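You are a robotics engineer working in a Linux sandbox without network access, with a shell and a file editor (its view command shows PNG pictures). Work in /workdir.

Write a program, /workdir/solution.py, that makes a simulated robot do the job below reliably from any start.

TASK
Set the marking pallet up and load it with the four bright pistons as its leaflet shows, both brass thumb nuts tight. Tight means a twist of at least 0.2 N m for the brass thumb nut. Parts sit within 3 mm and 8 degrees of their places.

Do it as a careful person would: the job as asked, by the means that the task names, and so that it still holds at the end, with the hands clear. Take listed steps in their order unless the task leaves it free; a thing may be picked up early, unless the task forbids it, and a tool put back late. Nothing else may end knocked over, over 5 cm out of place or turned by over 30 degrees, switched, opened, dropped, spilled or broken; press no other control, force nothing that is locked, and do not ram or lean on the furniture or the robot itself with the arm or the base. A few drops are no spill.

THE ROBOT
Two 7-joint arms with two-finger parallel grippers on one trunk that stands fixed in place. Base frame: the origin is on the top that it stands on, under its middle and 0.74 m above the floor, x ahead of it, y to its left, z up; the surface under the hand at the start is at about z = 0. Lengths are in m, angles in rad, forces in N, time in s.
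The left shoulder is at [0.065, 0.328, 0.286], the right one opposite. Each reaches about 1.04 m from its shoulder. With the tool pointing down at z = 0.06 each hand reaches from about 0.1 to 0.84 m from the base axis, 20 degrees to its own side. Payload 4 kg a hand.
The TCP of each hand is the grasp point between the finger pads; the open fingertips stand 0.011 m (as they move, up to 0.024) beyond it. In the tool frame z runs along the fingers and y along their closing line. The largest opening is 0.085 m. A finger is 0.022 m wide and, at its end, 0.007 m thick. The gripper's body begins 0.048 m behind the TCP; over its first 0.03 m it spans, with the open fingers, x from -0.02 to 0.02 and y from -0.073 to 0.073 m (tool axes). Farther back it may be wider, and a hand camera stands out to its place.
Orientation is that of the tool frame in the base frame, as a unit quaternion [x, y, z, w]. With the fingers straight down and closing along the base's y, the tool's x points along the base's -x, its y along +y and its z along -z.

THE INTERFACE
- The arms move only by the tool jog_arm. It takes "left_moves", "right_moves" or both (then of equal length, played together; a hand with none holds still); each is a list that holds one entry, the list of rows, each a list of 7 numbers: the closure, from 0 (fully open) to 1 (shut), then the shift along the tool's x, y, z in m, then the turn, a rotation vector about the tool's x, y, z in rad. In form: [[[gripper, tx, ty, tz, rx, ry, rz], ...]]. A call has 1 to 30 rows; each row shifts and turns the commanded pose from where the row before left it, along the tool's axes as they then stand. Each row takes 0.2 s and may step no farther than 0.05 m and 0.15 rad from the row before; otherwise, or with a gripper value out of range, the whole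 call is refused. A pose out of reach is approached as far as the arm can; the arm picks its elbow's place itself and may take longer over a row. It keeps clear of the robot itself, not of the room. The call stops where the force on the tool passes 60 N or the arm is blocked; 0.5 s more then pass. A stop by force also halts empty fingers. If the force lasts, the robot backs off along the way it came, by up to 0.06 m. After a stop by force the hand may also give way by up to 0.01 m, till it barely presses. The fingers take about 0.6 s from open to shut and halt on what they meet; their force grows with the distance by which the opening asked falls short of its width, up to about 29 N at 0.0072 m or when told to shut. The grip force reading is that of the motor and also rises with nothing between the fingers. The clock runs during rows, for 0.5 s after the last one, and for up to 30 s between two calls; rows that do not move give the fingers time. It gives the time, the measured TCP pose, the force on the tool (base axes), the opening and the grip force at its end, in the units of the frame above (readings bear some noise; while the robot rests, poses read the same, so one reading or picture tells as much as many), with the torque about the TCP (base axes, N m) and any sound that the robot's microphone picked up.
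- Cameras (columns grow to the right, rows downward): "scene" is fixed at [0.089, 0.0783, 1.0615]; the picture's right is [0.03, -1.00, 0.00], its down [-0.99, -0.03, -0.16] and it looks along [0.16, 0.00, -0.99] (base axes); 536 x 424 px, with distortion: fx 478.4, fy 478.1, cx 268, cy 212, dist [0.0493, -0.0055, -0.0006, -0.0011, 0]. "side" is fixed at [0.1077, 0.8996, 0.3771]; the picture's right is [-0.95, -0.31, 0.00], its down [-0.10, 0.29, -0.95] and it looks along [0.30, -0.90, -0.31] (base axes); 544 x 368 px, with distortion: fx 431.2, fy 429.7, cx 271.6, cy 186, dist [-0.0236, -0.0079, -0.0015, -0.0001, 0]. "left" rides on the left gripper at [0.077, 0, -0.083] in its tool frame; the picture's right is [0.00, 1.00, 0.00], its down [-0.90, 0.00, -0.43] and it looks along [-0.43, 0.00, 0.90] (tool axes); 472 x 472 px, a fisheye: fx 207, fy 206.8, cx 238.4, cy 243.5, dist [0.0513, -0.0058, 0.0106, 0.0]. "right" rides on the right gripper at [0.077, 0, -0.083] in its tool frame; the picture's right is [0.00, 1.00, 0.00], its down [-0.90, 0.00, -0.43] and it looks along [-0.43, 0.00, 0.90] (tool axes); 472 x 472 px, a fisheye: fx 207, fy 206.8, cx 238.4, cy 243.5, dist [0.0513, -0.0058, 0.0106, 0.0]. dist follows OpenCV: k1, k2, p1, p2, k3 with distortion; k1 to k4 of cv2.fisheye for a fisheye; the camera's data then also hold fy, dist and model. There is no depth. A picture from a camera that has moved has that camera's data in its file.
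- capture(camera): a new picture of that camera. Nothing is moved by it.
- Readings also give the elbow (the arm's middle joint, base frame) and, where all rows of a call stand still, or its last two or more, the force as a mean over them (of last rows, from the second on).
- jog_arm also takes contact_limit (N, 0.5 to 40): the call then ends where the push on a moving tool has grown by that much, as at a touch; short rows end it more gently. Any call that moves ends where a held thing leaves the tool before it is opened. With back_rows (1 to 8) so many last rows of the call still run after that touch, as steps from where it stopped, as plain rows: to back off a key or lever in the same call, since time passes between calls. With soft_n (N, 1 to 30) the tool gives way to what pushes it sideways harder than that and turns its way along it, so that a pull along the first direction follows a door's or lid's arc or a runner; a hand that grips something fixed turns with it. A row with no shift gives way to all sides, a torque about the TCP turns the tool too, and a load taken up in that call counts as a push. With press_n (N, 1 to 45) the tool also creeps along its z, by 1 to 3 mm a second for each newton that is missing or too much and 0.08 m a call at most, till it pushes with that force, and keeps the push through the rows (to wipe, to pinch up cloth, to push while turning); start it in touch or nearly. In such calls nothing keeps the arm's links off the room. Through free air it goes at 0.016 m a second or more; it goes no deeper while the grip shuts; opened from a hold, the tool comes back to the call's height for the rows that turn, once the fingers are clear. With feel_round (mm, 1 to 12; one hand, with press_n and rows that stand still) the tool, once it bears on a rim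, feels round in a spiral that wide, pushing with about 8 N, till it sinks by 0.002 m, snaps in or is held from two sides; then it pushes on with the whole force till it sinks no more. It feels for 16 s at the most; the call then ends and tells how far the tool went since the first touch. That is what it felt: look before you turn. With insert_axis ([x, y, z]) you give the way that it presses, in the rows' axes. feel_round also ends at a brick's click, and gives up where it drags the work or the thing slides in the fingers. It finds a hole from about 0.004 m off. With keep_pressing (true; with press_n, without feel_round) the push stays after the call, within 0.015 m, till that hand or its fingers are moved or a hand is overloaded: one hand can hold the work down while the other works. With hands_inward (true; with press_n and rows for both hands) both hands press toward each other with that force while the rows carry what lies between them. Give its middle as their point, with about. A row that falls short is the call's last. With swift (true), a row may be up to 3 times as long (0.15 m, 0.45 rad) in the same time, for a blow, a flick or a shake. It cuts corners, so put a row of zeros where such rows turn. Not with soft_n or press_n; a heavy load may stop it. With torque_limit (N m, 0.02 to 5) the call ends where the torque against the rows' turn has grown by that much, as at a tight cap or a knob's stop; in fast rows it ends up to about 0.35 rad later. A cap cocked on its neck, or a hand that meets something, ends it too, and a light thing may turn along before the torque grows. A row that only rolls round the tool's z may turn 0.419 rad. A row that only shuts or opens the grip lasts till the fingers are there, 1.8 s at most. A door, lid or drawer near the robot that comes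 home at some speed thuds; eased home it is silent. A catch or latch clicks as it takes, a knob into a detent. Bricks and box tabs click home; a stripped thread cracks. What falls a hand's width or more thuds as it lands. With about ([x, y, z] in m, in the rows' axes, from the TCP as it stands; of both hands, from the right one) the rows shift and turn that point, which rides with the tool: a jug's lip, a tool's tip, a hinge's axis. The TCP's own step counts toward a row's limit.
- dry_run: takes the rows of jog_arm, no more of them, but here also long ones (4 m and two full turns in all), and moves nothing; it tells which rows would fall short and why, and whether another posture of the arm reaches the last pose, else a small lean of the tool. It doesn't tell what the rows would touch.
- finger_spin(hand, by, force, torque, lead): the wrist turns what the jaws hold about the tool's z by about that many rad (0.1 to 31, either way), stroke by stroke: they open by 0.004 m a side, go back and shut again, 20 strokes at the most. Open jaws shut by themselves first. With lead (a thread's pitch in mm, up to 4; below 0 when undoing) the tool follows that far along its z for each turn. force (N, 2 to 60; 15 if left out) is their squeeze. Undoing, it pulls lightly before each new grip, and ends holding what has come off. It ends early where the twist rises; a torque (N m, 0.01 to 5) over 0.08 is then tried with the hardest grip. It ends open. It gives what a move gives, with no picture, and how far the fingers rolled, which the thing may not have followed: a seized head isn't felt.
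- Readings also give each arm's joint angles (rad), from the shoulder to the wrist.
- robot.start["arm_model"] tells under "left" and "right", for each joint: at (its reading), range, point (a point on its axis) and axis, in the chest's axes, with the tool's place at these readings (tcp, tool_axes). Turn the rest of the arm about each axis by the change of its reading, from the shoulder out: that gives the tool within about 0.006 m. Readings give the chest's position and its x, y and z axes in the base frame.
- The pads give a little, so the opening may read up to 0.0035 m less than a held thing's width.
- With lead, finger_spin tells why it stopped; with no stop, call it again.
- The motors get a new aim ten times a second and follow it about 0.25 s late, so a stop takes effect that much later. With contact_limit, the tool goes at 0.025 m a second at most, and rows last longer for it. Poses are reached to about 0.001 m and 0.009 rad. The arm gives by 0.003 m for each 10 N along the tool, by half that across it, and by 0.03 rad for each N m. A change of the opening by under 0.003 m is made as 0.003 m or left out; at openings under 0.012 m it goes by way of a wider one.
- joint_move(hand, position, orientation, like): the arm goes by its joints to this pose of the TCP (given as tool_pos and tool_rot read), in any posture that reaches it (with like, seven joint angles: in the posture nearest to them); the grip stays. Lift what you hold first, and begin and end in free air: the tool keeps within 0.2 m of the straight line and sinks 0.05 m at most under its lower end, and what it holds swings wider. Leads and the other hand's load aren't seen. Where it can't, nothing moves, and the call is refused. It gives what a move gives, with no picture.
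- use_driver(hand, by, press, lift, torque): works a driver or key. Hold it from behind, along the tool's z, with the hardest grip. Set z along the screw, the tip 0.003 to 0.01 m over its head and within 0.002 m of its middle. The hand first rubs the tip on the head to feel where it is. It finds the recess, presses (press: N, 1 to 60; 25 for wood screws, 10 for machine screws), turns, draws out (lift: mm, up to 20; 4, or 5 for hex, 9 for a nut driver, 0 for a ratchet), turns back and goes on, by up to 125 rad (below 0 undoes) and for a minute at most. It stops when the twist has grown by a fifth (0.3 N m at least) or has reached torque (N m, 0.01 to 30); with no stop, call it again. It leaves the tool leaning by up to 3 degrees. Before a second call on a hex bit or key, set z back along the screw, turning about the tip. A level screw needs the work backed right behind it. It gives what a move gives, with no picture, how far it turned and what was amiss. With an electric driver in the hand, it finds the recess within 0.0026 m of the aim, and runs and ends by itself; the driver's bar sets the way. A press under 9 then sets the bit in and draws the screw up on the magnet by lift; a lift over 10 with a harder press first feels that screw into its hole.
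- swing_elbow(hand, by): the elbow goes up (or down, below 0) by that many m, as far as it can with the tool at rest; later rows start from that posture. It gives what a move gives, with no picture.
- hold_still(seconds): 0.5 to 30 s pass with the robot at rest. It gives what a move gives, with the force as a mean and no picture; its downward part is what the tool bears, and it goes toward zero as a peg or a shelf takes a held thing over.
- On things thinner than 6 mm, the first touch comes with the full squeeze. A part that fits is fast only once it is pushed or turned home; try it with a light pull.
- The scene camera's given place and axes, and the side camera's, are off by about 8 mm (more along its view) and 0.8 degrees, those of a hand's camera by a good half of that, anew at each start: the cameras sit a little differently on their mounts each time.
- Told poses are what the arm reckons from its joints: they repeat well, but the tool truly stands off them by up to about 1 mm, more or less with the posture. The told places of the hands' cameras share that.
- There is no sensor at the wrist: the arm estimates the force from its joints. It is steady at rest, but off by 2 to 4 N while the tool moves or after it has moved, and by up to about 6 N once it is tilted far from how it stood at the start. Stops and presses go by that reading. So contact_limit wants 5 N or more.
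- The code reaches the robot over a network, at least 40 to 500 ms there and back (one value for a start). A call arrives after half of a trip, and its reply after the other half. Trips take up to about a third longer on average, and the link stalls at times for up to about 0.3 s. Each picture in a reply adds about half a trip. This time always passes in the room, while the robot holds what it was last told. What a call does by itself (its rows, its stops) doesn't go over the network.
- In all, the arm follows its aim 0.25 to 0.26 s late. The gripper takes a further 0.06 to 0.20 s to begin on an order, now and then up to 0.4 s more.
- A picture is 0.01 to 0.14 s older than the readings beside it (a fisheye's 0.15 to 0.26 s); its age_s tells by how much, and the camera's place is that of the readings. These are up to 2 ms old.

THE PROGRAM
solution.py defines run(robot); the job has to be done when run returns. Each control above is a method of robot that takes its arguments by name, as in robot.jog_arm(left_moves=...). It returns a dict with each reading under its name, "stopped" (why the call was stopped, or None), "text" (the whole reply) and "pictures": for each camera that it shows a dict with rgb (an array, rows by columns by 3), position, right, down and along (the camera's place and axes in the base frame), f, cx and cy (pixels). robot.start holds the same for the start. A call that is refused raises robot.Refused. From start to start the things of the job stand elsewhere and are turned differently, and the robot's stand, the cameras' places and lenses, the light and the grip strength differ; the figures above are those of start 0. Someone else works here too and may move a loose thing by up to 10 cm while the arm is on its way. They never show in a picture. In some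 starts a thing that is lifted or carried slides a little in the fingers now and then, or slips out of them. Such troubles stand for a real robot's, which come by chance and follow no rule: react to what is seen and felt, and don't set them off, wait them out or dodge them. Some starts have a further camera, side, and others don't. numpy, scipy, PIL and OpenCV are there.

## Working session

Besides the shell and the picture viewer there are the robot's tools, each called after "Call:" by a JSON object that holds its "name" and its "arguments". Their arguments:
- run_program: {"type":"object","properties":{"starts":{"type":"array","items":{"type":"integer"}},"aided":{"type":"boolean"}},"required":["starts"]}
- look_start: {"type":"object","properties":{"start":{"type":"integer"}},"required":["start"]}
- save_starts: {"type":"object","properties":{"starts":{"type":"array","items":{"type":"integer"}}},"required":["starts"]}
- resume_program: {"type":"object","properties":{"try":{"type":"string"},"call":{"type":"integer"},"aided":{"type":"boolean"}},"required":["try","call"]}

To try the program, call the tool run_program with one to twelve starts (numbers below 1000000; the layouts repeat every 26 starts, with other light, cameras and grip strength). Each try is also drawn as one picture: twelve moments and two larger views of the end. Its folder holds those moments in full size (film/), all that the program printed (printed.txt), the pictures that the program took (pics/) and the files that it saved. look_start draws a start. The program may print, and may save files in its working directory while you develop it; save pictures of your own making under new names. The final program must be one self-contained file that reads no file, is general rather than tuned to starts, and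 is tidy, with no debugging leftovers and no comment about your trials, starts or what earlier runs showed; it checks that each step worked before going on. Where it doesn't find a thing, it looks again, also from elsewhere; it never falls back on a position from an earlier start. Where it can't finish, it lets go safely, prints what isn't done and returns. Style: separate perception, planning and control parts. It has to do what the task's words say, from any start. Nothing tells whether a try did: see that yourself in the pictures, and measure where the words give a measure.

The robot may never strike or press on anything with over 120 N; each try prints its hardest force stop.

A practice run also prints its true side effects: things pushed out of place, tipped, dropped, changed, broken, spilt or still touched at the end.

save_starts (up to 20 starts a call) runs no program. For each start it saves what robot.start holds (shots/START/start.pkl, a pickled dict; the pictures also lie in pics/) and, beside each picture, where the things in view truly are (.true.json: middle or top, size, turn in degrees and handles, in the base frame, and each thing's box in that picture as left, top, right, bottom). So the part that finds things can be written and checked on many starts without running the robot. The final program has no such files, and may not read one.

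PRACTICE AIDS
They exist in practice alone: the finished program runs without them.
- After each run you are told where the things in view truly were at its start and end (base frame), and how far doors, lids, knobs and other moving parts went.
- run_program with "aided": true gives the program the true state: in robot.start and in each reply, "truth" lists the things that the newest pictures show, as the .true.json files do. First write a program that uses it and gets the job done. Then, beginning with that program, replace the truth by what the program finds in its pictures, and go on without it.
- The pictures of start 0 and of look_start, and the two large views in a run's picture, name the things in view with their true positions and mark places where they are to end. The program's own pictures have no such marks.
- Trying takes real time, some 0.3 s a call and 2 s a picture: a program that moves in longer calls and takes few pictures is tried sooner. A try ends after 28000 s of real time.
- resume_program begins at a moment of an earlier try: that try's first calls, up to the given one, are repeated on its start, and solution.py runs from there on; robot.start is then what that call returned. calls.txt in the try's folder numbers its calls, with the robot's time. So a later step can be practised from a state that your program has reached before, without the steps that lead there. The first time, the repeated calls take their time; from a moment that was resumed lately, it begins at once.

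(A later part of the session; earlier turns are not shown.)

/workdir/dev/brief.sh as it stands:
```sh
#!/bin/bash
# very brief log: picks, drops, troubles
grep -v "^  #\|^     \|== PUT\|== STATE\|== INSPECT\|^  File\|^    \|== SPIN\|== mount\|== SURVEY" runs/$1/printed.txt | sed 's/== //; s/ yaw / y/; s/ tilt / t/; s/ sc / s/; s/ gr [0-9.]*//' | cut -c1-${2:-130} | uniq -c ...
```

Call:
{"name": "run_program", "arguments": {"starts": [62,63,64,66,67]}}

```text
start 62: the program ran to its end; ended at 1440 s after 510 calls; force stops 0; side effects: none; picture: runs/030_start62/film.png
truly, at the start (base frame, m): marking pallet middle [0.379, 0.355, 0.045], turned -93.0 degrees; blue spigot middle [0.152, 0.417, 0.017], turned 65.0 degrees; index pin middle [0.589, 0.606, 0.016], turned 64.0 degrees; wide bright piston middle [0.15, 0.183, 0.023], turned 180.0 degrees; red spigot middle [0.329, 0.732, 0.018], turned -93.0 degrees; index pin middle [0.615, 0.715, 0.016], turned 26.0 degrees; narrow bright piston middle [0.272, 0.136, 0.02], turned -104.0 degrees; red spigot middle [0.325, 0.646, 0.031], turned 0.0 degrees; index pin middle [0.546, 0.641, 0.016], turned 2.0 degrees; narrow bright piston middle [0.217, 0.298, 0.02], turned 83.0 degrees; blue spigot middle [0.112, 0.661, 0.017], turned -60.0 degrees; index pin middle [0.502, 0.72, 0.016], turned -157.0 degrees; wide bright piston middle [0.206, 0.029, 0.023], turned -15.0 degrees; spacer sleeve middle [0.438, 0.67, 0.046], turned -90.0 degrees; spacer sleeve middle [0.438, 0.622, 0.046], turned -90.0 degrees; mask plate middle [0.434, 0.077, 0.013], turned -103.0 degrees
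truly, at the end (base frame, m): marking pallet middle [0.379, 0.355, 0.045], turned -93.0 degrees; blue spigot middle [0.429, 0.313, 0.025], turned 88.0 degrees; index pin middle [0.459, 0.311, 0.024], turned -44.0 degrees; wide bright piston middle [0.417, 0.312, 0.047], turned -90.0 degrees; red spigot middle [0.323, 0.318, 0.029], turned -93.0 degrees; index pin middle [0.463, 0.391, 0.024], turned -157.0 degrees; narrow bright piston middle [0.421, 0.393, 0.051], turned -93.0 degrees; red spigot middle [0.435, 0.392, 0.029], turned 87.0 degrees; index pin middle [0.299, 0.398, 0.024], turned 166.0 degrees; narrow bright piston middle [0.337, 0.317, 0.051], turned 88.0 degrees; blue spigot middle [0.329, 0.397, 0.025], turned -93.0 degrees; index pin middle [0.295, 0.319, 0.024], turned -55.0 degrees; wide bright piston middle [0.341, 0.396, 0.047], turned 88.0 degrees; spacer sleeve middle [0.374, 0.267, 0.044], turned -153.0 degrees; spacer sleeve middle [0.382, 0.443, 0.044], turned -108.0 degrees; mask plate middle [0.379, 0.355, 0.083], turned -93.0 degrees
l joint  [374.6 268.  154.2] e F[ 1.8 -1.9  0. ] op 35.3 t 1210 
  #489 l jog_a  [374.7 267.9 154.3] e[ 0.1 -0.3  0. ] F[ 1.7 -1.8  0. ] op 44.5 t 1212 
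  #490 l jog_a {'contact_limit': 9} [375.2 268.1 110.8] e[ 0.6 -0.1 -0.5] F[ 0.7 -1.7 -0.5] op 44.5 t 1214 
  #491 l finge {'by': 15.0, 'force': 15, 'torque': 0.32000000000000006, 'lead': 1.25} [374.4 268.  108. ] e F[-0.7 -2.1 -0.1] op 40.0 t 1274 fingers rolled: 13.614 | strokes: 5
  #492 l jog_a  [374.4 268.  108. ] e[0. 0. 0.] F[-0.7 -2.1 -0.1] op 44.0 t 1275 
  #493 l jog_a {'contact_limit': 9} [374.3 268.1 108.1] e[-0.3 -0.1 -0.2] F[-0.6 -2.  -1.5] op 44.0 t 1276 
  #494 l finge {'by': 15.0, 'force': 15, 'torque': 0.32000000000000006, 'lead': 1.25} [374.7 267.5 105.6] e F[-0.5 -1.4 -0.9] op 39.2 t 1346 fingers rolled: 14.992 | strokes: 6
  #495 l jog_a  [374.7 267.5 105.6] e[0. 0. 0.] F[-0.4 -1.4 -1. ] op 44.0 t 1347 
  #496 l jog_a {'contact_limit': 9} [374.9 267.8 105.3] e[ 0.3 -0.4  0. ] F[-0.3  0.  -0.4] op 44.0 t 1348 
  #497 l finge {'by': 15.0, 'force': 15, 'torque': 0.32000000000000006, 'lead': 1.25} [374.7 267.8 104.1] e F[ 0.9 -2.  -1.4] op 39.2 t 1402 fingers rolled: 9.687 | strokes: 5 | stopped: the twist at the wrist rose to the torque asked for
  #498 l jog_a  [374.7 267.7 104.1] e[ 0.  -0.1  0. ] F[ 0.7 -2.6 -1. ] op 26.0 t 1403 
  #499 l jog_a  [374.8 267.8 104.1] e[0.1 0.  0. ] F[ 1.8 -2.5 -1.3] op 26.0 t 1404 
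  #500 l jog_a  [374.8 267.7 104.1] e[ 0.1 -0.1  0. ] F[ 2.1 -2.4 -1.5] op 35.3 t 1405 
== TWIST 0.380
  #501 l jog_a  [374.8 267.7 104. ] e[ 0.1 -0.1 -0.1] F[ 2.1 -2.4 -1.5] op 44.0 t 1406 
  #502 l jog_a  [374.3 267.8 153.9] e[-0.4  0.  -0.2] F[ 0.5 -0.6 -1.6] op 44.0 t 1408 
  #503 capture
     seated thumb nut (374.8 268.3 73.1) yaw -92.5 tilt 0.0 sc 0.77 gr 0.88 S vs release d [-0.2  0.2 -0.4] r [-0. -0. -0.] vs goal d [-0.2  0.2 -0.4] r [-0. -0.  0.]
== INSPECT
  #504 l joint  [456.  258.9 153.9] e F[0.8 0.5 0.2] op 44.0 t 1410 
  #505 l jog_a  [455.8 258.8 154.6] e[0.3 0.3 0.3] F[0.8 0.6 0.6] op 84.8 t 1412 
  #506 capture
  #507 l joint  [455.6 453.  154.6] e F[ 0.7 -1.6 -0.5] op 84.8 t 1429 
  #508 l jog_a  [455.6 453.  154.6] e[ 0.1 -0.7  0.3] F[ 0.7 -1.6 -0.6] op 84.8 t 1430 
  #509 capture
     pallet sup 0.97 n 192 d [0.6 0.3 0. ] r [-0.   0.1 -0.2]
     pallet sup 0.97 n 53 d [ 0.2  0.3 -0. ] r [ 0. -0.  0.]
  #510 l joint  [308.  623.4 497.4] e F[ 0.3 -1.  -1.7] op 84.8 t 1440 
The pallet is set up and loaded; both nuts are tight.
real 1100 s cpu 92 s calls 510

start 63: the program ran to its end; ended at 1436 s after 491 calls; force stops 0; side effects: none; picture: runs/030_start63/film.png
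truly, at the start (base frame, m): marking pallet middle [0.345, 0.26, 0.045], turned -90.0 degrees; blue spigot middle [0.093, 0.506, 0.017], turned -116.0 degrees; index pin middle [0.511, 0.358, 0.016], turned -125.0 degrees; wide bright piston middle [0.23, -0.062, 0.023], turned -28.0 degrees; red spigot middle [0.64, 0.523, 0.018], turned -91.0 degrees; index pin middle [0.195, 0.288, 0.016], turned 86.0 degrees; narrow bright piston middle [0.168, 0.235, 0.02], turned -72.0 degrees; red spigot middle [0.211, 0.422, 0.028], turned 88.0 degrees; index pin middle [0.207, 0.339, 0.016], turned 139.0 degrees; narrow bright piston middle [0.315, -0.041, 0.02], turned -175.0 degrees; blue spigot middle [0.325, 0.451, 0.027], turned 0.0 degrees; index pin middle [0.514, 0.215, 0.016], turned 137.0 degrees; wide bright piston middle [0.223, 0.09, 0.023], turned -39.0 degrees; spacer sleeve middle [0.438, 0.57, 0.046], turned -90.0 degrees; spacer sleeve middle [0.438, 0.522, 0.046], turned -90.0 degrees; mask plate middle [0.457, 0.022, 0.013], turned -90.0 degrees
truly, at the end (base frame, m): marking pallet middle [0.345, 0.26, 0.045], turned -90.0 degrees; blue spigot middle [0.292, 0.3, 0.025], turned -90.0 degrees; index pin middle [0.427, 0.299, 0.024], turned -155.0 degrees; wide bright piston middle [0.384, 0.22, 0.047], turned -90.0 degrees; red spigot middle [0.291, 0.22, 0.029], turned -91.0 degrees; index pin middle [0.263, 0.3, 0.024], turned 85.0 degrees; narrow bright piston middle [0.385, 0.3, 0.051], turned -90.0 degrees; red spigot middle [0.399, 0.3, 0.029], turned 90.0 degrees; index pin middle [0.427, 0.219, 0.024], turned 168.0 degrees; narrow bright piston middle [0.305, 0.22, 0.051], turned 87.0 degrees; blue spigot middle [0.397, 0.22, 0.025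], turned 89.0 degrees; index pin middle [0.263, 0.221, 0.024], turned 32.0 degrees; wide bright piston middle [0.305, 0.3, 0.047], turned 90.0 degrees; spacer sleeve middle [0.345, 0.348, 0.044], turned 120.0 degrees; spacer sleeve middle [0.345, 0.171, 0.044], turned -150.0 degrees; mask plate middle [0.345, 0.26, 0.083], turned -90.0 degrees
 1216 
  #469 l jog_a  [342.8 171.3 154.6] e[-0.5 -0.1  0.3] F[-0.4  1.2  1.7] op 43.9 t 1217 
  #470 l jog_a {'contact_limit': 9} [343.6 171.  111.1] e[ 0.3 -0.4 -0.2] F[ 1.5 -1.8  1.4] op 43.9 t 1219 
  #471 l finge {'by': 15.0, 'force': 15, 'torque': 0.32000000000000006, 'lead': 1.25} [343.9 171.9 108.1] e F[ 0.4 -0.9  0.4] op 39.3 t 1281 fingers rolled: 14.992 | strokes: 6
  #472 l jog_a  [343.9 171.9 108.1] e[0. 0. 0.] F[ 0.5 -1.   0.4] op 43.9 t 1282 
  #473 l jog_a {'contact_limit': 9} [343.9 172.1 108.7] e[0.6 0.7 0.4] F[-0.8  0.2  0.2] op 43.9 t 1283 
  #474 l finge {'by': 15.0, 'force': 15, 'torque': 0.32000000000000006, 'lead': 1.25} [344.1 172.2 106.2] e F[-0.4  0.7 -0.6] op 39.3 t 1344 fingers rolled: 14.661 | strokes: 6
  #475 l jog_a  [344.1 172.2 106.2] e[0. 0. 0.] F[-0.4  0.7 -0.6] op 43.9 t 1345 
  #476 l jog_a {'contact_limit': 9} [343.7 171.2 105.9] e[ 0.4 -0.2  0.6] F[0.8 1.5 0.7] op 43.9 t 1346 
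  #477 l finge {'by': 15.0, 'force': 15, 'torque': 0.32000000000000006, 'lead': 1.25} [343.9 171.9 105.3] e F[-1.5  0.1  0.1] op 39.3 t 1398 fingers rolled: 8.535 | strokes: 5 | stopped: the twist at the wrist rose to the torque asked for
  #478 l jog_a  [343.8 171.9 105.3] e[-0.1  0.   0. ] F[-1.7 -0.6  0.2] op 26.1 t 1399 
  #479 l jog_a  [344.  171.9 105.3] e[0.1 0.  0. ] F[0.  0.1 1.1] op 26.1 t 1400 
  #480 l jog_a  [344.1 171.9 105.3] e[0.2 0.  0. ] F[1.1 0.6 0.6] op 35.3 t 1401 
== TWIST 0.440
  #481 l jog_a  [344.  171.9 105.2] e[ 0.1  0.  -0.1] F[1.2 0.5 0.7] op 43.9 t 1402 
  #482 l jog_a  [344.3 172.7 155.7] e[0.4 0.8 0.4] F[ 0.9 -0.5 -1.8] op 43.9 t 1404 
  #483 capture
     seated thumb nut (343.2 171.7 73.6) yaw -90.1 tilt 0.0 sc 0.80 gr 0.85 S vs release d [-0.3 -0.1  0.1] r [-0. -0. -0.] vs goal d [-0.3 -0.1  0.1] r [-0. -0.  0.]
== INSPECT
  #484 l joint  [420.4 162.1 154.2] e F[-0.9  1.1 -0.5] op 43.9 t 1407 
  #485 l jog_a  [420.2 162.2 154. ] e[-0.2  0.5 -0.3] F[-0.7  1.1 -0.4] op 85.1 t 1408 
  #486 capture
  #487 l joint  [420.9 357.6 154. ] e F[0.  0.4 1. ] op 85.1 t 1425 
  #488 l jog_a  [420.8 357.5 154.1] e[ 0.4  0.5 -0.2] F[0.2 0.4 0.9] op 85.1 t 1426 
  #489 capture
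     pallet sup 0.93 n 150 d [-0.2 -0.  -0.1] r [ 0.  -0.1 -0.1]
     pallet sup 0.98 n 53 d [ 0.1  0.3 -0. ] r [-0.   0.  -0.1]
  #490 l joint  [440. 502. 309.] e F[-0.1 -0.7  0.4] op 85.1 t 1431 
  #491 l joint  [308.  623.2 497. ] e F[ 2.  -0.1 -1.3] op 85.1 t 1436 
The pallet is set up and loaded; both nuts are tight.
real 1132 s cpu 122 s calls 491

start 64: the program ran to its end; ended at 1767 s after 664 calls; force stops 0; side effects: none; picture: runs/030_start64/film.png
truly, at the start (base frame, m): marking pallet middle [0.306, 0.304, 0.045], turned -93.0 degrees; blue spigot middle [0.101, 0.509, 0.017], turned -138.0 degrees; index pin middle [0.145, 0.616, 0.016], turned 47.0 degrees; wide bright piston middle [0.146, 0.156, 0.023], turned -153.0 degrees; red spigot middle [0.137, 0.259, 0.018], turned -2.0 degrees; index pin middle [0.056, 0.655, 0.016], turned 122.0 degrees; narrow bright piston middle [0.136, 0.058, 0.02], turned 173.0 degrees; red spigot middle [0.321, 0.656, 0.027], turned 8.0 degrees; index pin middle [0.268, 0.666, 0.016], turned 11.0 degrees; narrow bright piston middle [0.237, 0.131, 0.02], turned -172.0 degrees; blue spigot middle [0.275, 0.501, 0.027], turned 0.0 degrees; index pin middle [0.446, 0.342, 0.016], turned 95.0 degrees; wide bright piston middle [0.222, 0.026, 0.023], turned -159.0 degrees; spacer sleeve middle [0.388, 0.62, 0.046], turned -90.0 degrees; spacer sleeve middle [0.388, 0.572, 0.046], turned -90.0 degrees; mask plate middle [0.407, 0.072, 0.013], turned -90.0 degrees
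truly, at the end (base frame, m): marking pallet middle [0.306, 0.304, 0.045], turned -93.0 degrees; blue spigot middle [0.357, 0.262, 0.025], turned 88.0 degrees; index pin middle [0.222, 0.268, 0.024], turned 60.0 degrees; wide bright piston middle [0.344, 0.263, 0.047], turned -90.0 degrees; red spigot middle [0.362, 0.342, 0.029], turned 87.0 degrees; index pin middle [0.39, 0.341, 0.024], turned -136.0 degrees; narrow bright piston middle [0.264, 0.267, 0.051], turned -91.0 degrees; red spigot middle [0.25, 0.267, 0.029], turned -92.0 degrees; index pin middle [0.212, 0.349, 0.028], turned 95.0 degrees; narrow bright piston middle [0.348, 0.342, 0.051], turned -92.0 degrees; blue spigot middle [0.256, 0.345, 0.025], turned -88.0 degrees; index pin middle [0.386, 0.261, 0.024], turned 93.0 degrees; wide bright piston middle [0.268, 0.346, 0.047], turned -91.0 degrees; spacer sleeve middle [0.302, 0.217, 0.044], turned 13.0 degrees; spacer sleeve middle [0.311, 0.392, 0.044], turned 117.0 degrees; mask plate middle [0.407, 0.072, 0.013], turned -90.0 degrees

  #640 l jog_a  [405.5 378.7 153.9] e[ 0.3 -0.1 -0.4] F[ 0.7 -1.1 -2.1] op 85.3 t 1674 
  #641 capture
     pallet sup 0.95 n 244 d [-0.1  0.2  0.1] r [ 0.   0.1 -0. ]
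     pallet sup 0.95 n 233 d [ 0.2 -0.3 -0.4] r [ 0.1 -0.   0. ]
  #642 l joint  [278.  311.5 111.3] e F[ 1.3 -1.4 -2.2] op 85.3 t 1678 
  #643 l jog_a  [278.2 311.6 111.2] e[-0.3  0.6  0.2] F[ 1.4 -1.4 -2.1] op 85.3 t 1678 
  #644 capture
     focus index pin (211.9 349.5 16.0) yaw -1.4 tilt 0.0 sc 0.74 gr 0.86 S d [ 0.1 -0.   0. ] r [-0.  -0.  -0.4]
found no way to bring the index pin to its place
== STATE 644 index pin
== INSPECT
  #645 l joint  [382.3 207.2 154. ] e F[-0.4  0.  -1.3] op 85.3 t 1695 
  #646 l jog_a  [382.3 207.2 154. ] e[-0.2  0.4 -0.3] F[-0.3  0.1 -1.3] op 85.3 t 1696 
  #647 capture
  #648 l joint  [405.6 378.6 153.8] e F[-0.8 -1.5 -1.1] op 85.3 t 1713 
  #649 l jog_a  [405.5 378.6 153.8] e[ 0.3 -0.2 -0.5] F[-0.8 -1.4 -1.3] op 85.3 t 1714 
  #650 capture
     pallet sup 0.95 n 244 d [0.1 0.5 0.2] r [ 0.1  0.2 -0. ]
     pallet sup 0.95 n 232 d [ 0.1 -0.3 -0.5] r [ 0.  -0.1  0. ]
  #651 l joint  [278.5 311.1 111.3] e F[ 0.7 -0.8 -0.9] op 85.3 t 1717 
  #652 l jog_a  [278.6 311.3 111.1] e[-0.   0.3  0.1] F[ 0.7 -0.9 -1.1] op 85.3 t 1718 
  #653 capture
     focus index pin (211.7 349.5 16.0) yaw -1.8 tilt 0.0 sc 0.77 gr 0.86 S d [-0.2  0.   0. ] r [ 0.  -0.  -0.4]
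found no way to bring the index pin to its place
== STATE 653 index pin
== INSPECT
  #654 l joint  [382.7 207.  154.4] e F[-0.2 -0.9 -1.2] op 85.3 t 1735 
  #655 l jog_a  [382.7 207.  154.4] e[0.1 0.3 0.1] F[-0.1 -1.  -1.2] op 85.3 t 1736 
  #656 capture
  #657 l joint  [405.2 378.5 154.2] e F[-0.8 -1.9 -1.5] op 85.3 t 1752 
  #658 l jog_a  [405.2 378.5 154.2] e[-0.  -0.2 -0.1] F[-0.7 -2.1 -1.5] op 85.3 t 1753 
  #659 capture
     pallet sup 0.95 n 244 d [-0.2  0.2  0.2] r [ 0.   0.2 -0. ]
     pallet sup 0.94 n 232 d [ 0.  -0.2 -0.4] r [ 0.1 -0.   0. ]
  #660 l joint  [277.9 311.3 111.4] e F[ 0.6 -0.7 -0.3] op 85.3 t 1756 
  #661 l jog_a  [278.1 311.4 111.3] e[-0.3  0.4  0.3] F[ 0.7 -0.6 -0.2] op 85.3 t 1757 
  #662 capture
     focus index pin (211.9 349.4 16.0) yaw -1.6 tilt 0.0 sc 0.72 gr 0.86 S d [ 0.2 -0.2  0. ] r [-0.  -0.   0.2]
found no way to bring the index pin to its place
  #663 l joint  [403.6 472.1 275.3] e F[ 0.1 -1.4 -2.6] op 85.3 t 1762 
  #664 l joint  [307.6 623.8 496.8] e F[ 1.  -0.8 -2.2] op 85.3 t 1767 
Not done: 1 x index pin, 1 x mask plate, 2 x thumb nut
real 963 s cpu 152 s calls 664

start 66: the program ran to its end; ended at 1363 s after 508 calls; force stops 0; side effects: none; picture: runs/030_start66/film.png
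truly, at the start (base frame, m): marking pallet middle [0.343, 0.569, 0.045], turned -94.0 degrees; blue spigot middle [0.059, 0.804, 0.017], turned -59.0 degrees; index pin middle [0.492, 0.934, 0.016], turned -78.0 degrees; wide bright piston middle [0.26, 0.327, 0.023], turned -55.0 degrees; red spigot middle [0.614, 0.843, 0.018], turned 70.0 degrees; index pin middle [0.255, 0.859, 0.019], turned -151.0 degrees; narrow bright piston middle [0.173, 0.469, 0.02], turned -86.0 degrees; red spigot middle [0.111, 0.556, 0.018], turned 14.0 degrees; index pin middle [0.176, 0.9, 0.016], turned 30.0 degrees; narrow bright piston middle [0.157, 0.327, 0.02], turned -136.0 degrees; blue spigot middle [0.325, 0.751, 0.027], turned 0.0 degrees; index pin middle [0.187, 0.683, 0.016], turned 60.0 degrees; wide bright piston middle [0.296, 0.208, 0.023], turned 88.0 degrees; spacer sleeve middle [0.438, 0.87, 0.046], turned -90.0 degrees; spacer sleeve middle [0.438, 0.822, 0.046], turned -90.0 degrees; mask plate middle [0.44, 0.305, 0.013], turned -87.0 degrees
truly, at the end (base frame, m): marking pallet middle [0.343, 0.569, 0.045], turned -94.0 degrees; blue spigot middle [0.294, 0.612, 0.025], turned -94.0 degrees; index pin middle [0.423, 0.523, 0.024], turned 23.0 degrees; wide bright piston middle [0.306, 0.611, 0.047], turned -94.0 degrees; red spigot middle [0.4, 0.604, 0.029], turned 86.0 degrees; index pin middle [0.259, 0.535, 0.024], turned 175.0 degrees; narrow bright piston middle [0.385, 0.605, 0.051], turned 87.0 degrees; red spigot middle [0.286, 0.533, 0.029], turned -95.0 degrees; index pin middle [0.428, 0.603, 0.024], turned -3.0 degrees; narrow bright piston middle [0.301, 0.531, 0.051], turned -93.0 degrees; blue spigot middle [0.393, 0.525, 0.025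], turned 86.0 degrees; index pin middle [0.264, 0.615, 0.024], turned 26.0 degrees; wide bright piston middle [0.381, 0.525, 0.047], turned -95.0 degrees; spacer sleeve middle [0.349, 0.657, 0.044], turned -95.0 degrees; spacer sleeve middle [0.338, 0.481, 0.044], turned 132.0 degrees; mask plate middle [0.344, 0.568, 0.083], turned -94.0 degrees
0.9 154.1] e F[-1.7  0.8  0. ] op 35.3 t 1138 
  #487 l jog_a  [337.5 480.9 154. ] e[ 0.5  0.2 -0.3] F[-1.6  0.7  0. ] op 43.9 t 1139 
  #488 l jog_a {'contact_limit': 9} [336.8 480.7 110.9] e[-0.2 -0.  -0.4] F[-1.2 -1.3  0.2] op 43.9 t 1142 
  #489 l finge {'by': 15.0, 'force': 15, 'torque': 0.32000000000000006, 'lead': 1.25} [337.1 481.  108.6] e F[-1.  -0.4 -0.1] op 42.0 t 1204 fingers rolled: 14.992 | strokes: 6
  #490 l jog_a  [337.1 481.  108.6] e[0. 0. 0.] F[-1.  -0.4 -0.1] op 45.1 t 1205 
  #491 l jog_a {'contact_limit': 9} [337.1 481.  108.6] e[0.1 0.3 0.3] F[-1.  -0.3 -0.1] op 45.1 t 1206 
  #492 l finge {'by': 15.0, 'force': 15, 'torque': 0.32000000000000006, 'lead': 1.25} [336.7 480.4 107. ] e F[-1.  -0.5  1.1] op 42.0 t 1266 fingers rolled: 13.614 | strokes: 5
  #493 l jog_a  [336.7 480.5 107. ] e[0.  0.1 0. ] F[-1.  -0.5  1.1] op 45.1 t 1267 
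  #494 l jog_a {'contact_limit': 9} [336.9 480.7 105.5] e[-0.1 -0.   0.2] F[-1.1  0.5  0.1] op 45.1 t 1268 
  #495 l finge {'by': 15.0, 'force': 15, 'torque': 0.32000000000000006, 'lead': 1.25} [336.5 480.9 104.7] e F[-1.4 -0.3 -0.7] op 42.5 t 1330 fingers rolled: 9.652 | strokes: 6 | stopped: the twist at the wrist rose to the torque asked for
  #496 l jog_a  [336.5 480.9 104.7] e[0. 0. 0.] F[-0.9 -0.3 -0.6] op 25.9 t 1332 
  #497 l jog_a  [336.4 481.1 104.7] e[-0.1  0.2  0. ] F[-1.3  1.1  0.6] op 26.4 t 1333 
  #498 l jog_a  [336.4 481.1 104.6] e[-0.1  0.2 -0.1] F[-1.1  1.4  0.7] op 35.5 t 1334 
== TWIST 0.460
  #499 l jog_a  [336.4 481.1 104.6] e[-0.1  0.2 -0.1] F[-1.1  1.3  0.6] op 44.9 t 1335 
  #500 l jog_a  [335.9 480.5 155.1] e[-0.6 -0.4  0.4] F[-1.5  0.7 -0.4] op 44.9 t 1337 
  #501 capture
     seated thumb nut (337.4 480.4 73.4) yaw -93.9 tilt 0.1 sc 0.87 gr 0.86 S vs release d [ 0.3  0.4 -0.1] r [-0.1  0.1  0. ] vs goal d [ 0.3  0.4 -0.1] r [-0.1  0.1 -0. ]
== INSPECT
  #502 l joint  [419.8 471.  154.4] e F[-2.1  0.1  0.1] op 44.9 t 1350 
  #503 l jog_a  [419.7 471.  154.3] e[-0.3  0.1  0. ] F[-2.1  0.   0.2] op 84.7 t 1351 
  #504 capture
  #505 l joint  [419.6 666.3 154.2] e F[-0.8 -0.2 -0.1] op 84.7 t 1353 
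  #506 l jog_a  [419.7 666.1 154.1] e[-0.3 -0.  -0.2] F[-0.7 -0.2 -0.1] op 84.7 t 1354 
  #507 capture
     pallet sup 0.95 n 54 d [ 0.  -0.1  0. ] r [ 0.   0.  -0.1]
     pallet sup 0.94 n 146 d [ 0.1  0.5 -0.1] r [-0.  -0.  -0.1]
  #508 l joint  [307.5 622.9 497.4] e F[-0.7  0.8  0.4] op 84.7 t 1363 
The pallet is set up and loaded; both nuts are tight.
real 1100 s cpu 94 s calls 508

start 67: the program ran to its end; ended at 1806 s after 671 calls; force stops 0; side effects: none; picture: runs/030_start67/film.png
truly, at the start (base frame, m): marking pallet middle [0.409, 0.346, 0.045], turned 6.0 degrees; blue spigot middle [0.1, 0.456, 0.017], turned -162.0 degrees; index pin middle [0.243, 0.453, 0.016], turned 34.0 degrees; wide bright piston middle [0.27, 0.167, 0.023], turned -7.0 degrees; red spigot middle [0.573, 0.64, 0.018], turned 121.0 degrees; index pin middle [0.38, 0.72, 0.016], turned 162.0 degrees; narrow bright piston middle [0.152, 0.029, 0.02], turned -33.0 degrees; red spigot middle [0.26, 0.715, 0.02], turned -104.0 degrees; index pin middle [0.401, 0.482, 0.016], turned 148.0 degrees; narrow bright piston middle [0.195, 0.325, 0.02], turned -118.0 degrees; blue spigot middle [0.11, 0.672, 0.017], turned -67.0 degrees; index pin middle [0.262, 0.317, 0.016], turned 107.0 degrees; wide bright piston middle [0.16, 0.146, 0.023], turned 99.0 degrees; spacer sleeve middle [0.438, 0.67, 0.046], turned -90.0 degrees; spacer sleeve middle [0.438, 0.622, 0.046], turned -90.0 degrees; mask plate middle [0.428, 0.1, 0.013], turned -87.0 degrees
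truly, at the end (base frame, m): marking pallet middle [0.409, 0.346, 0.045], turned 6.0 degrees; blue spigot middle [0.443, 0.402, 0.025], turned -174.0 degrees; index pin middle [0.36, 0.423, 0.024], turned 115.0 degrees; wide bright piston middle [0.373, 0.302, 0.047], turned 9.0 degrees; red spigot middle [0.454, 0.296, 0.029], turned 7.0 degrees; index pin middle [0.457, 0.268, 0.024], turned 154.0 degrees; narrow bright piston middle [0.365, 0.382, 0.051], turned 6.0 degrees; red spigot middle [0.363, 0.396, 0.029], turned -174.0 degrees; index pin middle [0.44, 0.431, 0.024], turned 154.0 degrees; narrow bright piston middle [0.452, 0.309, 0.051], turned -173.0 degrees; blue spigot middle [0.374, 0.29, 0.025], turned 6.0 degrees; index pin middle [0.378, 0.26, 0.024], turned -7.0 degrees; wide bright piston middle [0.444, 0.389, 0.047], turned 6.0 degrees; spacer sleeve middle [0.496, 0.355, 0.044], turned -128.0 degrees; spacer sleeve middle [0.321, 0.337, 0.044], turned -54.0 degrees; mask plate middle [0.409, 0.346, 0.083], turned -174.0 degrees
] op 84.7 t 1702 
  #642 l jog_a  [488.8 309.7 115.6] e[ 0.2 -0.  -0. ] F[ 0.8 -1.6  0.3] op 84.7 t 1703 
  #643 capture
found no way to bring the thumb nut to its place
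== STATE 643 thumb nut
== INSPECT
  #644 l joint  [310.5 269.2 154.8] e F[ 2.1  0.  -0.4] op 84.7 t 1707 
  #645 l jog_a  [310.7 269.2 154.8] e[0.3 0.3 0.5] F[ 2.1  0.1 -0.4] op 84.7 t 1708 
  #646 capture
  #647 l joint  [505.8 269.  153.7] e F[-0.4 -0.8 -0.1] op 84.7 t 1710 
  #648 l jog_a  [505.2 269.1 154.4] e[-0.4  0.2  0.1] F[-0.3 -0.6 -0.7] op 84.7 t 1711 
  #649 capture
     pallet sup 0.96 n 163 d [-0.1 -0.1  0.1] r [ 0.  -0.1 -0. ]
     pallet sup 0.84 n 52 d [0.5 0.5 0.2] r [-0.  -0.   0.1]
  #650 l joint  [487.9 309.8 115.4] e F[ 1.4 -1.3 -0.3] op 84.7 t 1736 
  #651 l jog_a  [488.  309.6 115.5] e[-0.6 -0.1 -0.1] F[ 1.3 -1.3 -0.2] op 84.7 t 1736 
  #652 capture
found no way to bring the thumb nut to its place
== STATE 652 thumb nut
== INSPECT
  #653 l joint  [309.8 268.7 153.8] e F[ 3.3 -0.2 -0.7] op 84.7 t 1740 
  #654 l jog_a  [310.  268.7 153.8] e[-0.3 -0.1 -0.5] F[ 3.3 -0.2 -0.7] op 84.7 t 1741 
  #655 capture
  #656 l joint  [505.9 269.  154.3] e F[-0.2 -0.8 -1.1] op 84.7 t 1743 
  #657 l jog_a  [505.8 268.8 154.7] e[ 0.2 -0.   0.4] F[-0.7 -0.7 -1.3] op 84.7 t 1744 
  #658 capture
     pallet sup 0.96 n 163 d [-0.  -0.1  0.2] r [ 0.  -0.1  0. ]
     pallet sup 0.83 n 54 d [-0.4  0.1 -0.1] r [ 0.  -0.   0.1]
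  #659 l joint  [488.6 309.8 115.5] e F[ 1.2 -0.5 -0.5] op 84.7 t 1768 
  #660 l jog_a  [488.8 309.8 115.6] e[ 0.2  0.1 -0. ] F[ 1.1 -0.5 -0.5] op 84.7 t 1769 
  #661 capture
found no way to bring the thumb nut to its place
== STATE 661 thumb nut
== INSPECT
  #662 l joint  [310.2 268.7 154.6] e F[ 2.   0.  -1.1] op 84.7 t 1773 
  #663 l jog_a  [310.4 268.7 154.4] e[ 0.1 -0.1  0.1] F[ 2.   0.  -1.3] op 84.7 t 1774 
  #664 capture
  #665 l joint  [506.  269.  153.7] e F[-0.5  0.  -0.7] op 84.7 t 1776 
  #666 l jog_a  [505.7 268.8 154.1] e[ 0.1 -0.  -0.2] F[-0.6 -0.1 -0.6] op 84.7 t 1777 
  #667 capture
     pallet sup 0.96 n 163 d [-0.1  0.1  0.3] r [ 0.  -0.1  0. ]
     pallet sup 0.82 n 53 d [-0.2  0.3  0. ] r [-0.  -0.   0.1]
  #668 l joint  [488.9 309.9 116.1] e F[ 0.6 -1.  -0.9] op 84.7 t 1802 
  #669 l jog_a  [489.  309.8 116.2] e[0.4 0.1 0.6] F[ 0.6 -1.  -0.8] op 84.7 t 1802 
  #670 capture
found no way to bring the thumb nut to its place
  #671 l joint  [307.4 623.4 497.4] e F[ 1.1  0.5 -0.9] op 84.7 t 1806 
Not done: 1 x thumb nut
real 1571 s cpu 341 s calls 671
```

```bash
cd /workdir; dev/brief.sh 030_start64 | head -60; echo; dev/brief.sh 030_start67 | head -60
```

```text
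PICK blue spigot (108.6 500.5 10.0) y-138.3 t0.4 s0.89 L left cost 2.3 pitch 15 grip 0 goal 3.7s
PICK blue spigot (274.6 512.8 21.0) y-0.3 t0.8 s0.91 L left cost 3.7 pitch 30 grip 0 goal 2.3s
PICK red spigot (136.9 274.0 10.0) y-1.9 t0.0 s0.94 S left cost 4.4 pitch 30 grip 0 goal 3.6s
PICK red spigot (318.6 663.3 10.9) y9.2 t29.6 s0.89 L left cost 3.7 pitch 15 grip 0 goal 4.7s
PICK index pin (55.8 654.7 16.0) y-0.6 t0.0 s1.10 S left cost 1.5 pitch 8 grip 0 goal 2.9s
PICK index pin (445.1 341.8 16.0) y0.1 t0.0 s1.04 S left cost 0.5 pitch 0 grip 0 goal 0.5s
PICK index pin (144.3 615.1 20.0) y-3.4 t0.0 s0.91 S left cost 3.0 pitch 15 grip 0 goal 11.9s
PICK index pin (267.8 664.9 20.0) y-1.2 t0.0 s0.93 S left cost 1.9 pitch 15 grip 0 goal 4.0s
PICK wide piston (145.5 155.4 -0.0) y28.8 t0.0 s1.09 S bore 1.0 left cost 1.0 pitch 15 grip 0 goal 1.9s
PICK wide piston (220.8 25.8 -0.0) y22.2 t0.0 s1.12 S bore 7.1 left cost 0.9 pitch 15 grip 0 goal 1.1s
the wide piston is not where it was seen
PICK wide piston (154.7 -35.0 0.0) y22.0 t0.0 s0.89 S bore 2.1 left cost 0.8 pitch 15 grip 0 goal 0.9s
PICK narrow piston (236.8 130.8 -0.0) y8.9 t0.0 s1.10 S bore 4.9 left cost 0.5 pitch 8 grip 0 goal 1.1s
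PICK narrow piston (135.6 57.8 -0.0) y-9.7 t0.0 s0.92 S bore 7.3 left cost 1.5 pitch 8 grip 0 goal 3.7s
PICK key (409.8 492.9 20.0) y90.3 t0.0 s0.98 S left cost 1.8 pitch 15 grip 0 goal 1.9s
PICK spacer sleeve (387.7 571.5 20.0) y0.0 t0.0 s1.11 S left cost 0.3 pitch 8 grip 0 goal 1.2s
PICK spacer sleeve (387.7 619.5 20.0) y0.7 t0.0 s1.09 S left cost 0.4 pitch 8 grip 0 goal 0.8s
     16 found no way to bring the index pin to its place
Not done: 1 x index pin, 1 x mask plate, 2 x thumb nut
real 963 s cpu 152 s calls 664

PICK blue spigot (104.5 444.1 10.7) y-162.0 t0.5 s0.96 L left cost 4.5 pitch 30 grip 0 goal 4.4s
PICK blue spigot (121.8 675.7 11.1) y-66.9 t7.1 s0.91 L left cost 1.0 pitch 8 grip 0 goal 0.4s
PICK red spigot (558.6 631.3 11.5) y121.2 t12.6 s0.90 L left cost 1.0 pitch 0 grip 0 goal 1.8s
PICK red spigot (273.9 706.2 12.5) y-101.3 t35.4 s0.75 L left cost 2.0 pitch 0 grip 0 goal 1.5s
PICK index pin (400.3 481.6 16.0) y2.8 t0.0 s1.09 S left cost 0.7 pitch 0 grip 0 goal 1.4s
PICK index pin (242.3 452.5 16.0) y-2.4 t0.0 s1.06 S left cost 1.0 pitch 8 grip 0 goal 2.0s
PICK index pin (380.0 720.0 20.0) y-0.4 t0.0 s0.99 S left cost 0.8 pitch 0 grip 0 goal 0.9s
PICK index pin (262.1 316.3 16.0) y0.2 t0.0 s0.98 S left cost 1.4 pitch 15 grip 0 goal 2.4s
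PICK wide piston (270.4 166.8 0.0) y-8.0 t0.0 s1.04 S bore 5.6 left cost 0.5 pitch 8 grip 0 goal 1.1s
PICK wide piston (160.2 145.9 0.0) y-82.4 t0.0 s0.92 S bore 1.5 left cost 1.2 pitch 15 grip 0 goal 1.7s
PICK narrow piston (195.5 324.9 -0.0) y62.3 t0.0 s0.97 S bore 3.8 left cost 1.8 pitch 30 grip 0 goal 1.5s
PICK narrow piston (152.7 30.2 0.0) y-32.7 t0.0 s0.99 S bore 2.2 left cost 0.6 pitch 0 grip 0 goal 0.7s
PICK key (459.8 542.6 20.0) y87.4 t0.0 s0.92 S left cost 0.3 pitch 0 grip 0 goal 1.0s
PICK spacer sleeve (437.3 669.3 20.0) y0.4 t0.0 s1.02 S left cost 0.3 pitch 0 grip 0 goal 1.0s
PICK spacer sleeve (437.4 621.2 20.0) y-0.3 t0.0 s0.95 S left cost 0.4 pitch 8 grip 0 goal 0.7s
PICK mask plate (427.8 100.0 0.0) y92.8 t0.0 s1.03 S left cost 0.4 pitch 0 grip 0 goal 0.7s
PICK thumb nut (485.5 614.5 20.0) y4.5 t0.0 s0.92 S left cost 0.5 pitch 0 grip 0 goal 0.9s
TWIST 0.530
PICK thumb nut (484.8 669.4 20.0) y-0.1 t0.0 s0.79 S left cost 0.8 pitch 0 grip 0 goal 0.7s
TWIST 0.500
a thumb nut is not tight yet
PICK key (502.2 271.4 18.0) y6.3 t0.0 s0.98 S left cost 0.3 pitch 0 grip 0 goal 0.4s
the fingers met something on their way to the key
PICK key (501.9 270.7 18.0) y5.9 t0.0 s0.81 S left cost 0.6 pitch 0 grip 0 goal 0.4s
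the fingers met something on their way to the key
PICK key (501.6 270.8 18.0) y6.3 t0.0 s1.05 S left cost 3.4 pitch 30 grip 0 goal 2.8s
the fingers met something on their way to the key
PICK key (501.3 271.5 18.0) y9.2 t0.0 s0.86 S left cost 3.5 pitch 30 grip 0 goal 2.4s
the fingers met something on their way to the key
PICK key (502.0 271.1 18.0) y6.5 t0.0 s0.91 S left cost 3.6 pitch 0 grip 1 goal 2.8s
what was taken for a key does not look like one from near
PICK key (502.0 271.4 18.0) y4.5 t0.0 s1.01 S left cost 4.7 pitch 0 grip 1 goal 1.3s
TWIST 0.610
     10 found no way to bring the thumb nut to its place
Not done: 1 x thumb nut
real 1571 s cpu 341 s calls 671
```

```bash
cd /workdir && grep -n "PICK\|^found\|STATE" runs/030_start64/printed.txt | sed -n 1,22p | cut -c1-150; awk '/PICK index pin \(144/,/PICK wide piston \(145/' runs/030_start64/printed.txt | cut -c1-190
```

```text
69:== STATE 27 blue spigot
70:== PICK blue spigot (108.6 500.5 10.0) yaw -138.3 tilt 0.4 sc 0.89 gr 1.50 L left cost 2.3 pitch 15 grip 0 goal 3.7s
103:== STATE 50 blue spigot
104:== PICK blue spigot (274.6 512.8 21.0) yaw -0.3 tilt 0.8 sc 0.91 gr 0.83 L left cost 3.7 pitch 30 grip 0 goal 2.3s
143:== STATE 76 red spigot
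144:== PICK red spigot (136.9 274.0 10.0) yaw -1.9 tilt 0.0 sc 0.94 gr 0.86 S left cost 4.4 pitch 30 grip 0 goal 3.6s
174:== STATE 96 red spigot
175:== PICK red spigot (318.6 663.3 10.9) yaw 9.2 tilt 29.6 sc 0.89 gr 0.95 L left cost 3.7 pitch 15 grip 0 goal 4.7s
216:== STATE 124 index pin
217:== PICK index pin (55.8 654.7 16.0) yaw -0.6 tilt 0.0 sc 1.10 gr 0.90 S left cost 1.5 pitch 8 grip 0 goal 2.9s
252:== STATE 147 index pin
253:== PICK index pin (445.1 341.8 16.0) yaw 0.1 tilt 0.0 sc 1.04 gr 0.86 S left cost 0.5 pitch 0 grip 0 goal 0.5s
285:== STATE 167 index pin
286:== PICK index pin (144.3 615.1 20.0) yaw -3.4 tilt 0.0 sc 0.91 gr 0.77 S left cost 3.0 pitch 15 grip 0 goal 11.9s
320:== STATE 189 index pin
321:== PICK index pin (267.8 664.9 20.0) yaw -1.2 tilt 0.0 sc 0.93 gr 0.59 S left cost 1.9 pitch 15 grip 0 goal 4.0s
368:== STATE 220 wide piston
369:== PICK wide piston (145.5 155.4 -0.0) yaw 28.8 tilt 0.0 sc 1.09 gr 0.89 S bore 1.0 left cost 1.0 pitch 15 grip 0 goal 1.9s
400:== STATE 241 wide piston
401:== PICK wide piston (220.8 25.8 -0.0) yaw 22.2 tilt 0.0 sc 1.12 gr 0.68 S bore 7.1 left cost 0.9 pitch 15 grip 0 goal 1.1s
414:== STATE 248 wide piston
415:== PICK wide piston (154.7 -35.0 0.0) yaw 22.0 tilt 0.0 sc 0.89 gr 0.61 S bore 2.1 left cost 0.8 pitch 15 grip 0 goal 0.9s
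== PICK index pin (144.3 615.1 20.0) yaw -3.4 tilt 0.0 sc 0.91 gr 0.77 S left cost 3.0 pitch 15 grip 0 goal 11.9s
  #168 l joint  [332.2 480.5 136.4] e F[ 0.4 -2.3 -0.6] op 22.7 t 387 
  #169 l joint  [165.8 609.1 114.9] e F[ 0.9 -2.   1. ] op 22.7 t 390 
  #170 l jog_a  [165.9 609.  115. ] e[-0.5 -0.2 -0.2] F[ 0.9 -1.8  1. ] op 39.7 t 391 
  #171 capture
     focus index pin (146.6 614.9 20.0) yaw -3.1 tilt 0.0 sc 0.87 gr 0.95 S d [ 2.3 -0.   0. ] r [ 0.  -0.   0.2]
  #172 l jog_a  [168.6 608.6 115.3] e[-0.1 -0.4  0.1] F[-0.4 -0.8  0.4] op 39.7 t 392 
  #173 l jog_a {'contact_limit': 9} [151.  613.1  47.9] e[-0.2 -0.6  0.3] F[0.7 0.7 0.7] op 39.7 t 396 
  #174 capture
     focus index pin (144.3 615.1 20.0) yaw -2.1 tilt 0.0 sc 0.87 gr 0.66 S d [-2.3  0.1  0. ] r [ 0. -0.  1.]
  #175 l jog_a {'contact_limit': 9} [148.9 613.8  47.8] e[-0.  -0.1  0.2] F[ 1.3  0.1 -0.6] op 39.7 t 397 
  #176 l jog_a  [148.9 613.8  47.9] e[-0.  -0.1  0.3] F[1.3 0.3 0.1] op 13.5 t 398 
  #177 l jog_a  [148.9 613.9 163.3] e[-0.   0.  -0.3] F[-0.8 -0.7 -0.9] op 13.5 t 400 
== PUT (221.6 268.5 24.0) yaw 10.2 tilt 0.0 cost 1.6
  #178 l joint  [226.1 268.7 163.9] e F[ 0.1  0.7 -0.3] op 13.5 t 405 
  #179 l jog_a  [226.1 268.5 163.8] e[-0.3  0.3  0. ] F[ 0.2  0.7 -0.3] op 13.5 t 406 
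  #180 capture
     held sup 0.65 n 45 shift [ 1.3 -0.2  3.5] rot [ 0.1 -0.3 -0. ]
     pallet sup 0.93 n 240 d [ 0.3  0.3 -0.3] r [-0.   0.1 -0.1]
  #181 l jog_a  [226.1 268.5 163.8] e[0.1 0.4 0. ] F[ 0.2  0.8 -0.3] op 13.5 t 406 
  #182 l jog_a {'contact_limit': 12} [225.1 267.6  78.4] e[-0.9 -0.5 -0.2] F[ 0.3 -0.6  1.5] op 13.5 t 411 
  #183 capture
     held sup 0.60 n 46 shift [-0.2 -0.1 -0.3] rot [ 0.1 -0.3 -0. ]
     pallet sup 0.94 n 163 d [0.  0.5 0.5] r [-0.1 -0.1  0. ]
     tab hole off by [ 0.2 -0.4  0. ]
  #184 l jog_a  [225.7 268.2  72.4] e[-0.5  0.2 -0.9] F[ 0.1 -1.3  0.4] op 13.5 t 412 
  #185 l jog_a {'contact_limit': 8} [226.5 267.8  56.1] e[ 0.3 -0.2  2.8] F[ 0.1 -0.6  0.1] op 13.5 t 414 stopped in row 7: TOUCH
  #186 l jog_a  [226.5 267.8  56.1] e[ 0.3 -0.2  0. ] F[-0.1 -0.6 -0.5] op 22.7 t 415 
  #187 l jog_a  [225.6 266.8 106.2] e[-0.6 -1.2  0.1] F[-0.8 -0.4 -1. ] op 22.7 t 417 
  #188 capture
     seated index pin (221.8 267.3 23.9) yaw 10.3 tilt 0.1 sc 0.68 gr 0.88 S vs release d [-0.4 -1.  -0.1] r [-0.1 -0.  -0. ] vs goal d [ 1.1 -0.1 -0.1] r [ 0.  -0.1 -0. ]
     tab hole off by [-0.2 -0.4  0. ]
     pallet sup 0.90 n 189 d [0.5 0.1 0.1] r [-0.1  0.   0.1]
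  #189 l jog_a  [225.9 267.4 163.6] e[ 0.3  0.6 -0.2] F[-0.8 -0.7 -0.7] op 22.7 t 418 
== STATE 189 index pin
== PICK index pin (267.8 664.9 20.0) yaw -1.2 tilt 0.0 sc 0.93 gr 0.59 S left cost 1.9 pitch 15 grip 0 goal 4.0s
  #190 l joint  [268.1 641.7 115. ] e F[-0.4 -1.4 -0.7] op 22.7 t 429 
  #191 l jog_a  [268.  641.7 114.9] e[ 0.2 -0.3 -0.3] F[-0.3 -1.3 -0.7] op 39.7 t 430 
  #192 capture
     - index pin (143.6 616.8 16.0) yaw 0.0 tilt 0.0 sc 0.65 gr 1.78 S
     focus index pin (267.3 665.6 20.0) yaw -2.0 tilt 0.0 sc 0.96 gr 0.95 S d [-0.5  0.7  0. ] r [ 0.   0.  -0.8]
  #193 l jog_a  [267.8 642.7 114.9] e[ 0.5  0.  -0.3] F[-0.4 -1.4 -0.8] op 39.7 t 432 
  #194 l jog_a {'contact_limit': 9} [266.8 660.4  47.6] e[-0.5 -0.4 -0. ] F[-0.1 -1.7 -0.9] op 39.7 t 436 
  #195 capture
     focus index pin (266.4 662.4 20.0) yaw -0.6 tilt 0.0 sc 0.90 gr 0.66 S d [-0.8 -3.2  0. ] r [0.  0.  1.4]
  #196 l jog_a {'contact_limit': 9} [266.8 658.1  47.7] e[0.4 0.4 0.1] F[-0.5 -0.6 -0.7] op 39.7 t 437 
  #197 l jog_a  [266.7 658.1  47.9] e[0.3 0.4 0.3] F[-0.6 -0.7 -0.2] op 13.5 t 438 
  #198 l jog_a  [266.5 657.5 164.3] e[ 0.1 -0.2  0.7] F[ 0.1 -0.7 -0.8] op 13.5 t 441 
== PUT (225.9 348.0 24.0) yaw 86.8 tilt 0.0 cost 1.7
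  #199 l joint  [230.1 347.8 163.4] e F[ 1.  -0.1 -0.8] op 13.5 t 447 
  #200 l jog_a  [230.2 347.9 163.5] e[ 0.   0.1 -0.2] F[ 1.2  0.  -0.6] op 13.5 t 448 
  #201 capture
     held sup 0.60 n 43 shift [0.2 0.1 0.1] rot [ 0.1  0.2 -0. ]
     pallet sup 0.93 n 234 d [-0.3 -0.2 -0.3] r [-0.1 -0.2  0. ]
  #202 l jog_a  [230.2 347.8 163.5] e[ 0.2 -0.2 -0.2] F[ 0.9 -0.1 -0.6] op 13.5 t 449 
  #203 l jog_a {'contact_limit': 12} [230.1 347.3  74.4] e[ 0.1 -0.7 -0.4] F[ 0.4 -1.2  1.4] op 13.5 t 454 
  #204 capture
     held sup 0.57 n 45 shift [0.1 0.2 0.5] rot [ 0.   0.2 -0. ]
     pallet sup 0.89 n 157 d [0.2 0.4 0.2] r [-0. -0.  0.]
     tab hole off by [ 0.2 -0.2  0. ]
  #205 l jog_a  [230.3 347.9  71.6] e[ 0.  -0.3  1.3] F[ 0.2 -1.1  7.5] op 13.5 t 455 
  #206 l jog_a {'contact_limit': 8} [230.4 348.   71.7] e[ 0.1 -0.2 21.4] F[ 0.4 -0.8  1.3] op 13.5 t 456 stopped in row 2: TOUCH
  #207 l jog_a {'press_n': 10, 'feel_round': 3.0} [227.9 344.7  63. ] e[-2.4 -3.5 -8.7] F[-1.3 -0.7  1.8] op 13.5 t 467 went: [-0.0028, -0.0034, -0.0087] | stopped in row 2: it sank and bear
  #208 l jog_a {'contact_limit': 8} [228.3 344.8  62.5] e[ 0.4  0.1 12.2] F[-0.7 -0.4 -0.5] op 13.5 t 468 stopped in row 2: TOUCH
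  #209 l jog_a {'press_n': 10, 'feel_round': 3.0} [228.5 348.4  55. ] e[ 0.6  3.7 -7.5] F[ 0.  -1.4  1.3] op 13.5 t 474 went: [0.0, 0.0038, -0.0071] | stopped in row 2: it sank and bears aga
  #210 l jog_a {'contact_limit': 8} [228.4 348.4  54.9] e[-0.1  0.   4.6] F[-0.3 -1.8  0. ] op 13.5 t 475 stopped in row 2: TOUCH
  #211 l jog_a  [228.4 348.4  54.8] e[-0.1  0.  -0.1] F[-0.4 -1.8 -0.4] op 22.7 t 476 
  #212 l jog_a  [227.9 347.8 104.6] e[-0.6 -0.6 -0.3] F[-0.3 -1.  -1.2] op 22.7 t 478 
  #213 capture
     seated index pin (224.0 347.8 24.7) yaw 86.9 tilt 0.1 sc 0.42 gr 0.85 S vs release d [-0.4  1.9  0.7] r [-0.1  0.1  0. ] vs goal d [ 0.3 -1.9  0.7] r [ 0.1 -0.1 -0. ]
     tab hole off by [-0.5 -3.9  0. ]
     pallet sup 0.86 n 174 d [ 0.2 -0.   0.4] r [-0.1  0.1 -0. ]
  #214 l jog_a  [228.1 347.6 163.9] e[-0.4 -0.8  0.2] F[-0.2 -0.4 -0.9] op 22.7 t 480 
== INSPECT
  #215 l joint  [354.8 189.5 154.1] e F[-0.5  0.1 -0.4] op 22.7 t 488 
  #216 l jog_a  [354.7 189.4 154. ] e[-0.3 -0.4 -0.3] F[-0.3  0.1 -0.4] op 85.3 t 490 
  #217 capture
  #218 l joint  [406.  378.4 154.2] e F[-0.3 -1.5 -0.8] op 85.3 t 506 
  #219 l jog_a  [405.9 378.4 154.2] e[ 0.4 -0.  -0.1] F[-0.4 -1.4 -0.6] op 85.3 t 506 
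  #220 capture
     pallet sup 0.94 n 308 d [-0.7 -0.1  0.4] r [ 0.1  0.1 -0. ]
     pallet sup 0.94 n 307 d [ 0.2 -0.4 -0.7] r [ 0.1 -0.1  0. ]
== STATE 220 wide piston
== PICK wide piston (145.5 155.4 -0.0) yaw 28.8 tilt 0.0 sc 1.09 gr 0.89 S bore 1.0 left cost 1.0 pitch 15 grip 0 goal 1.9s
```

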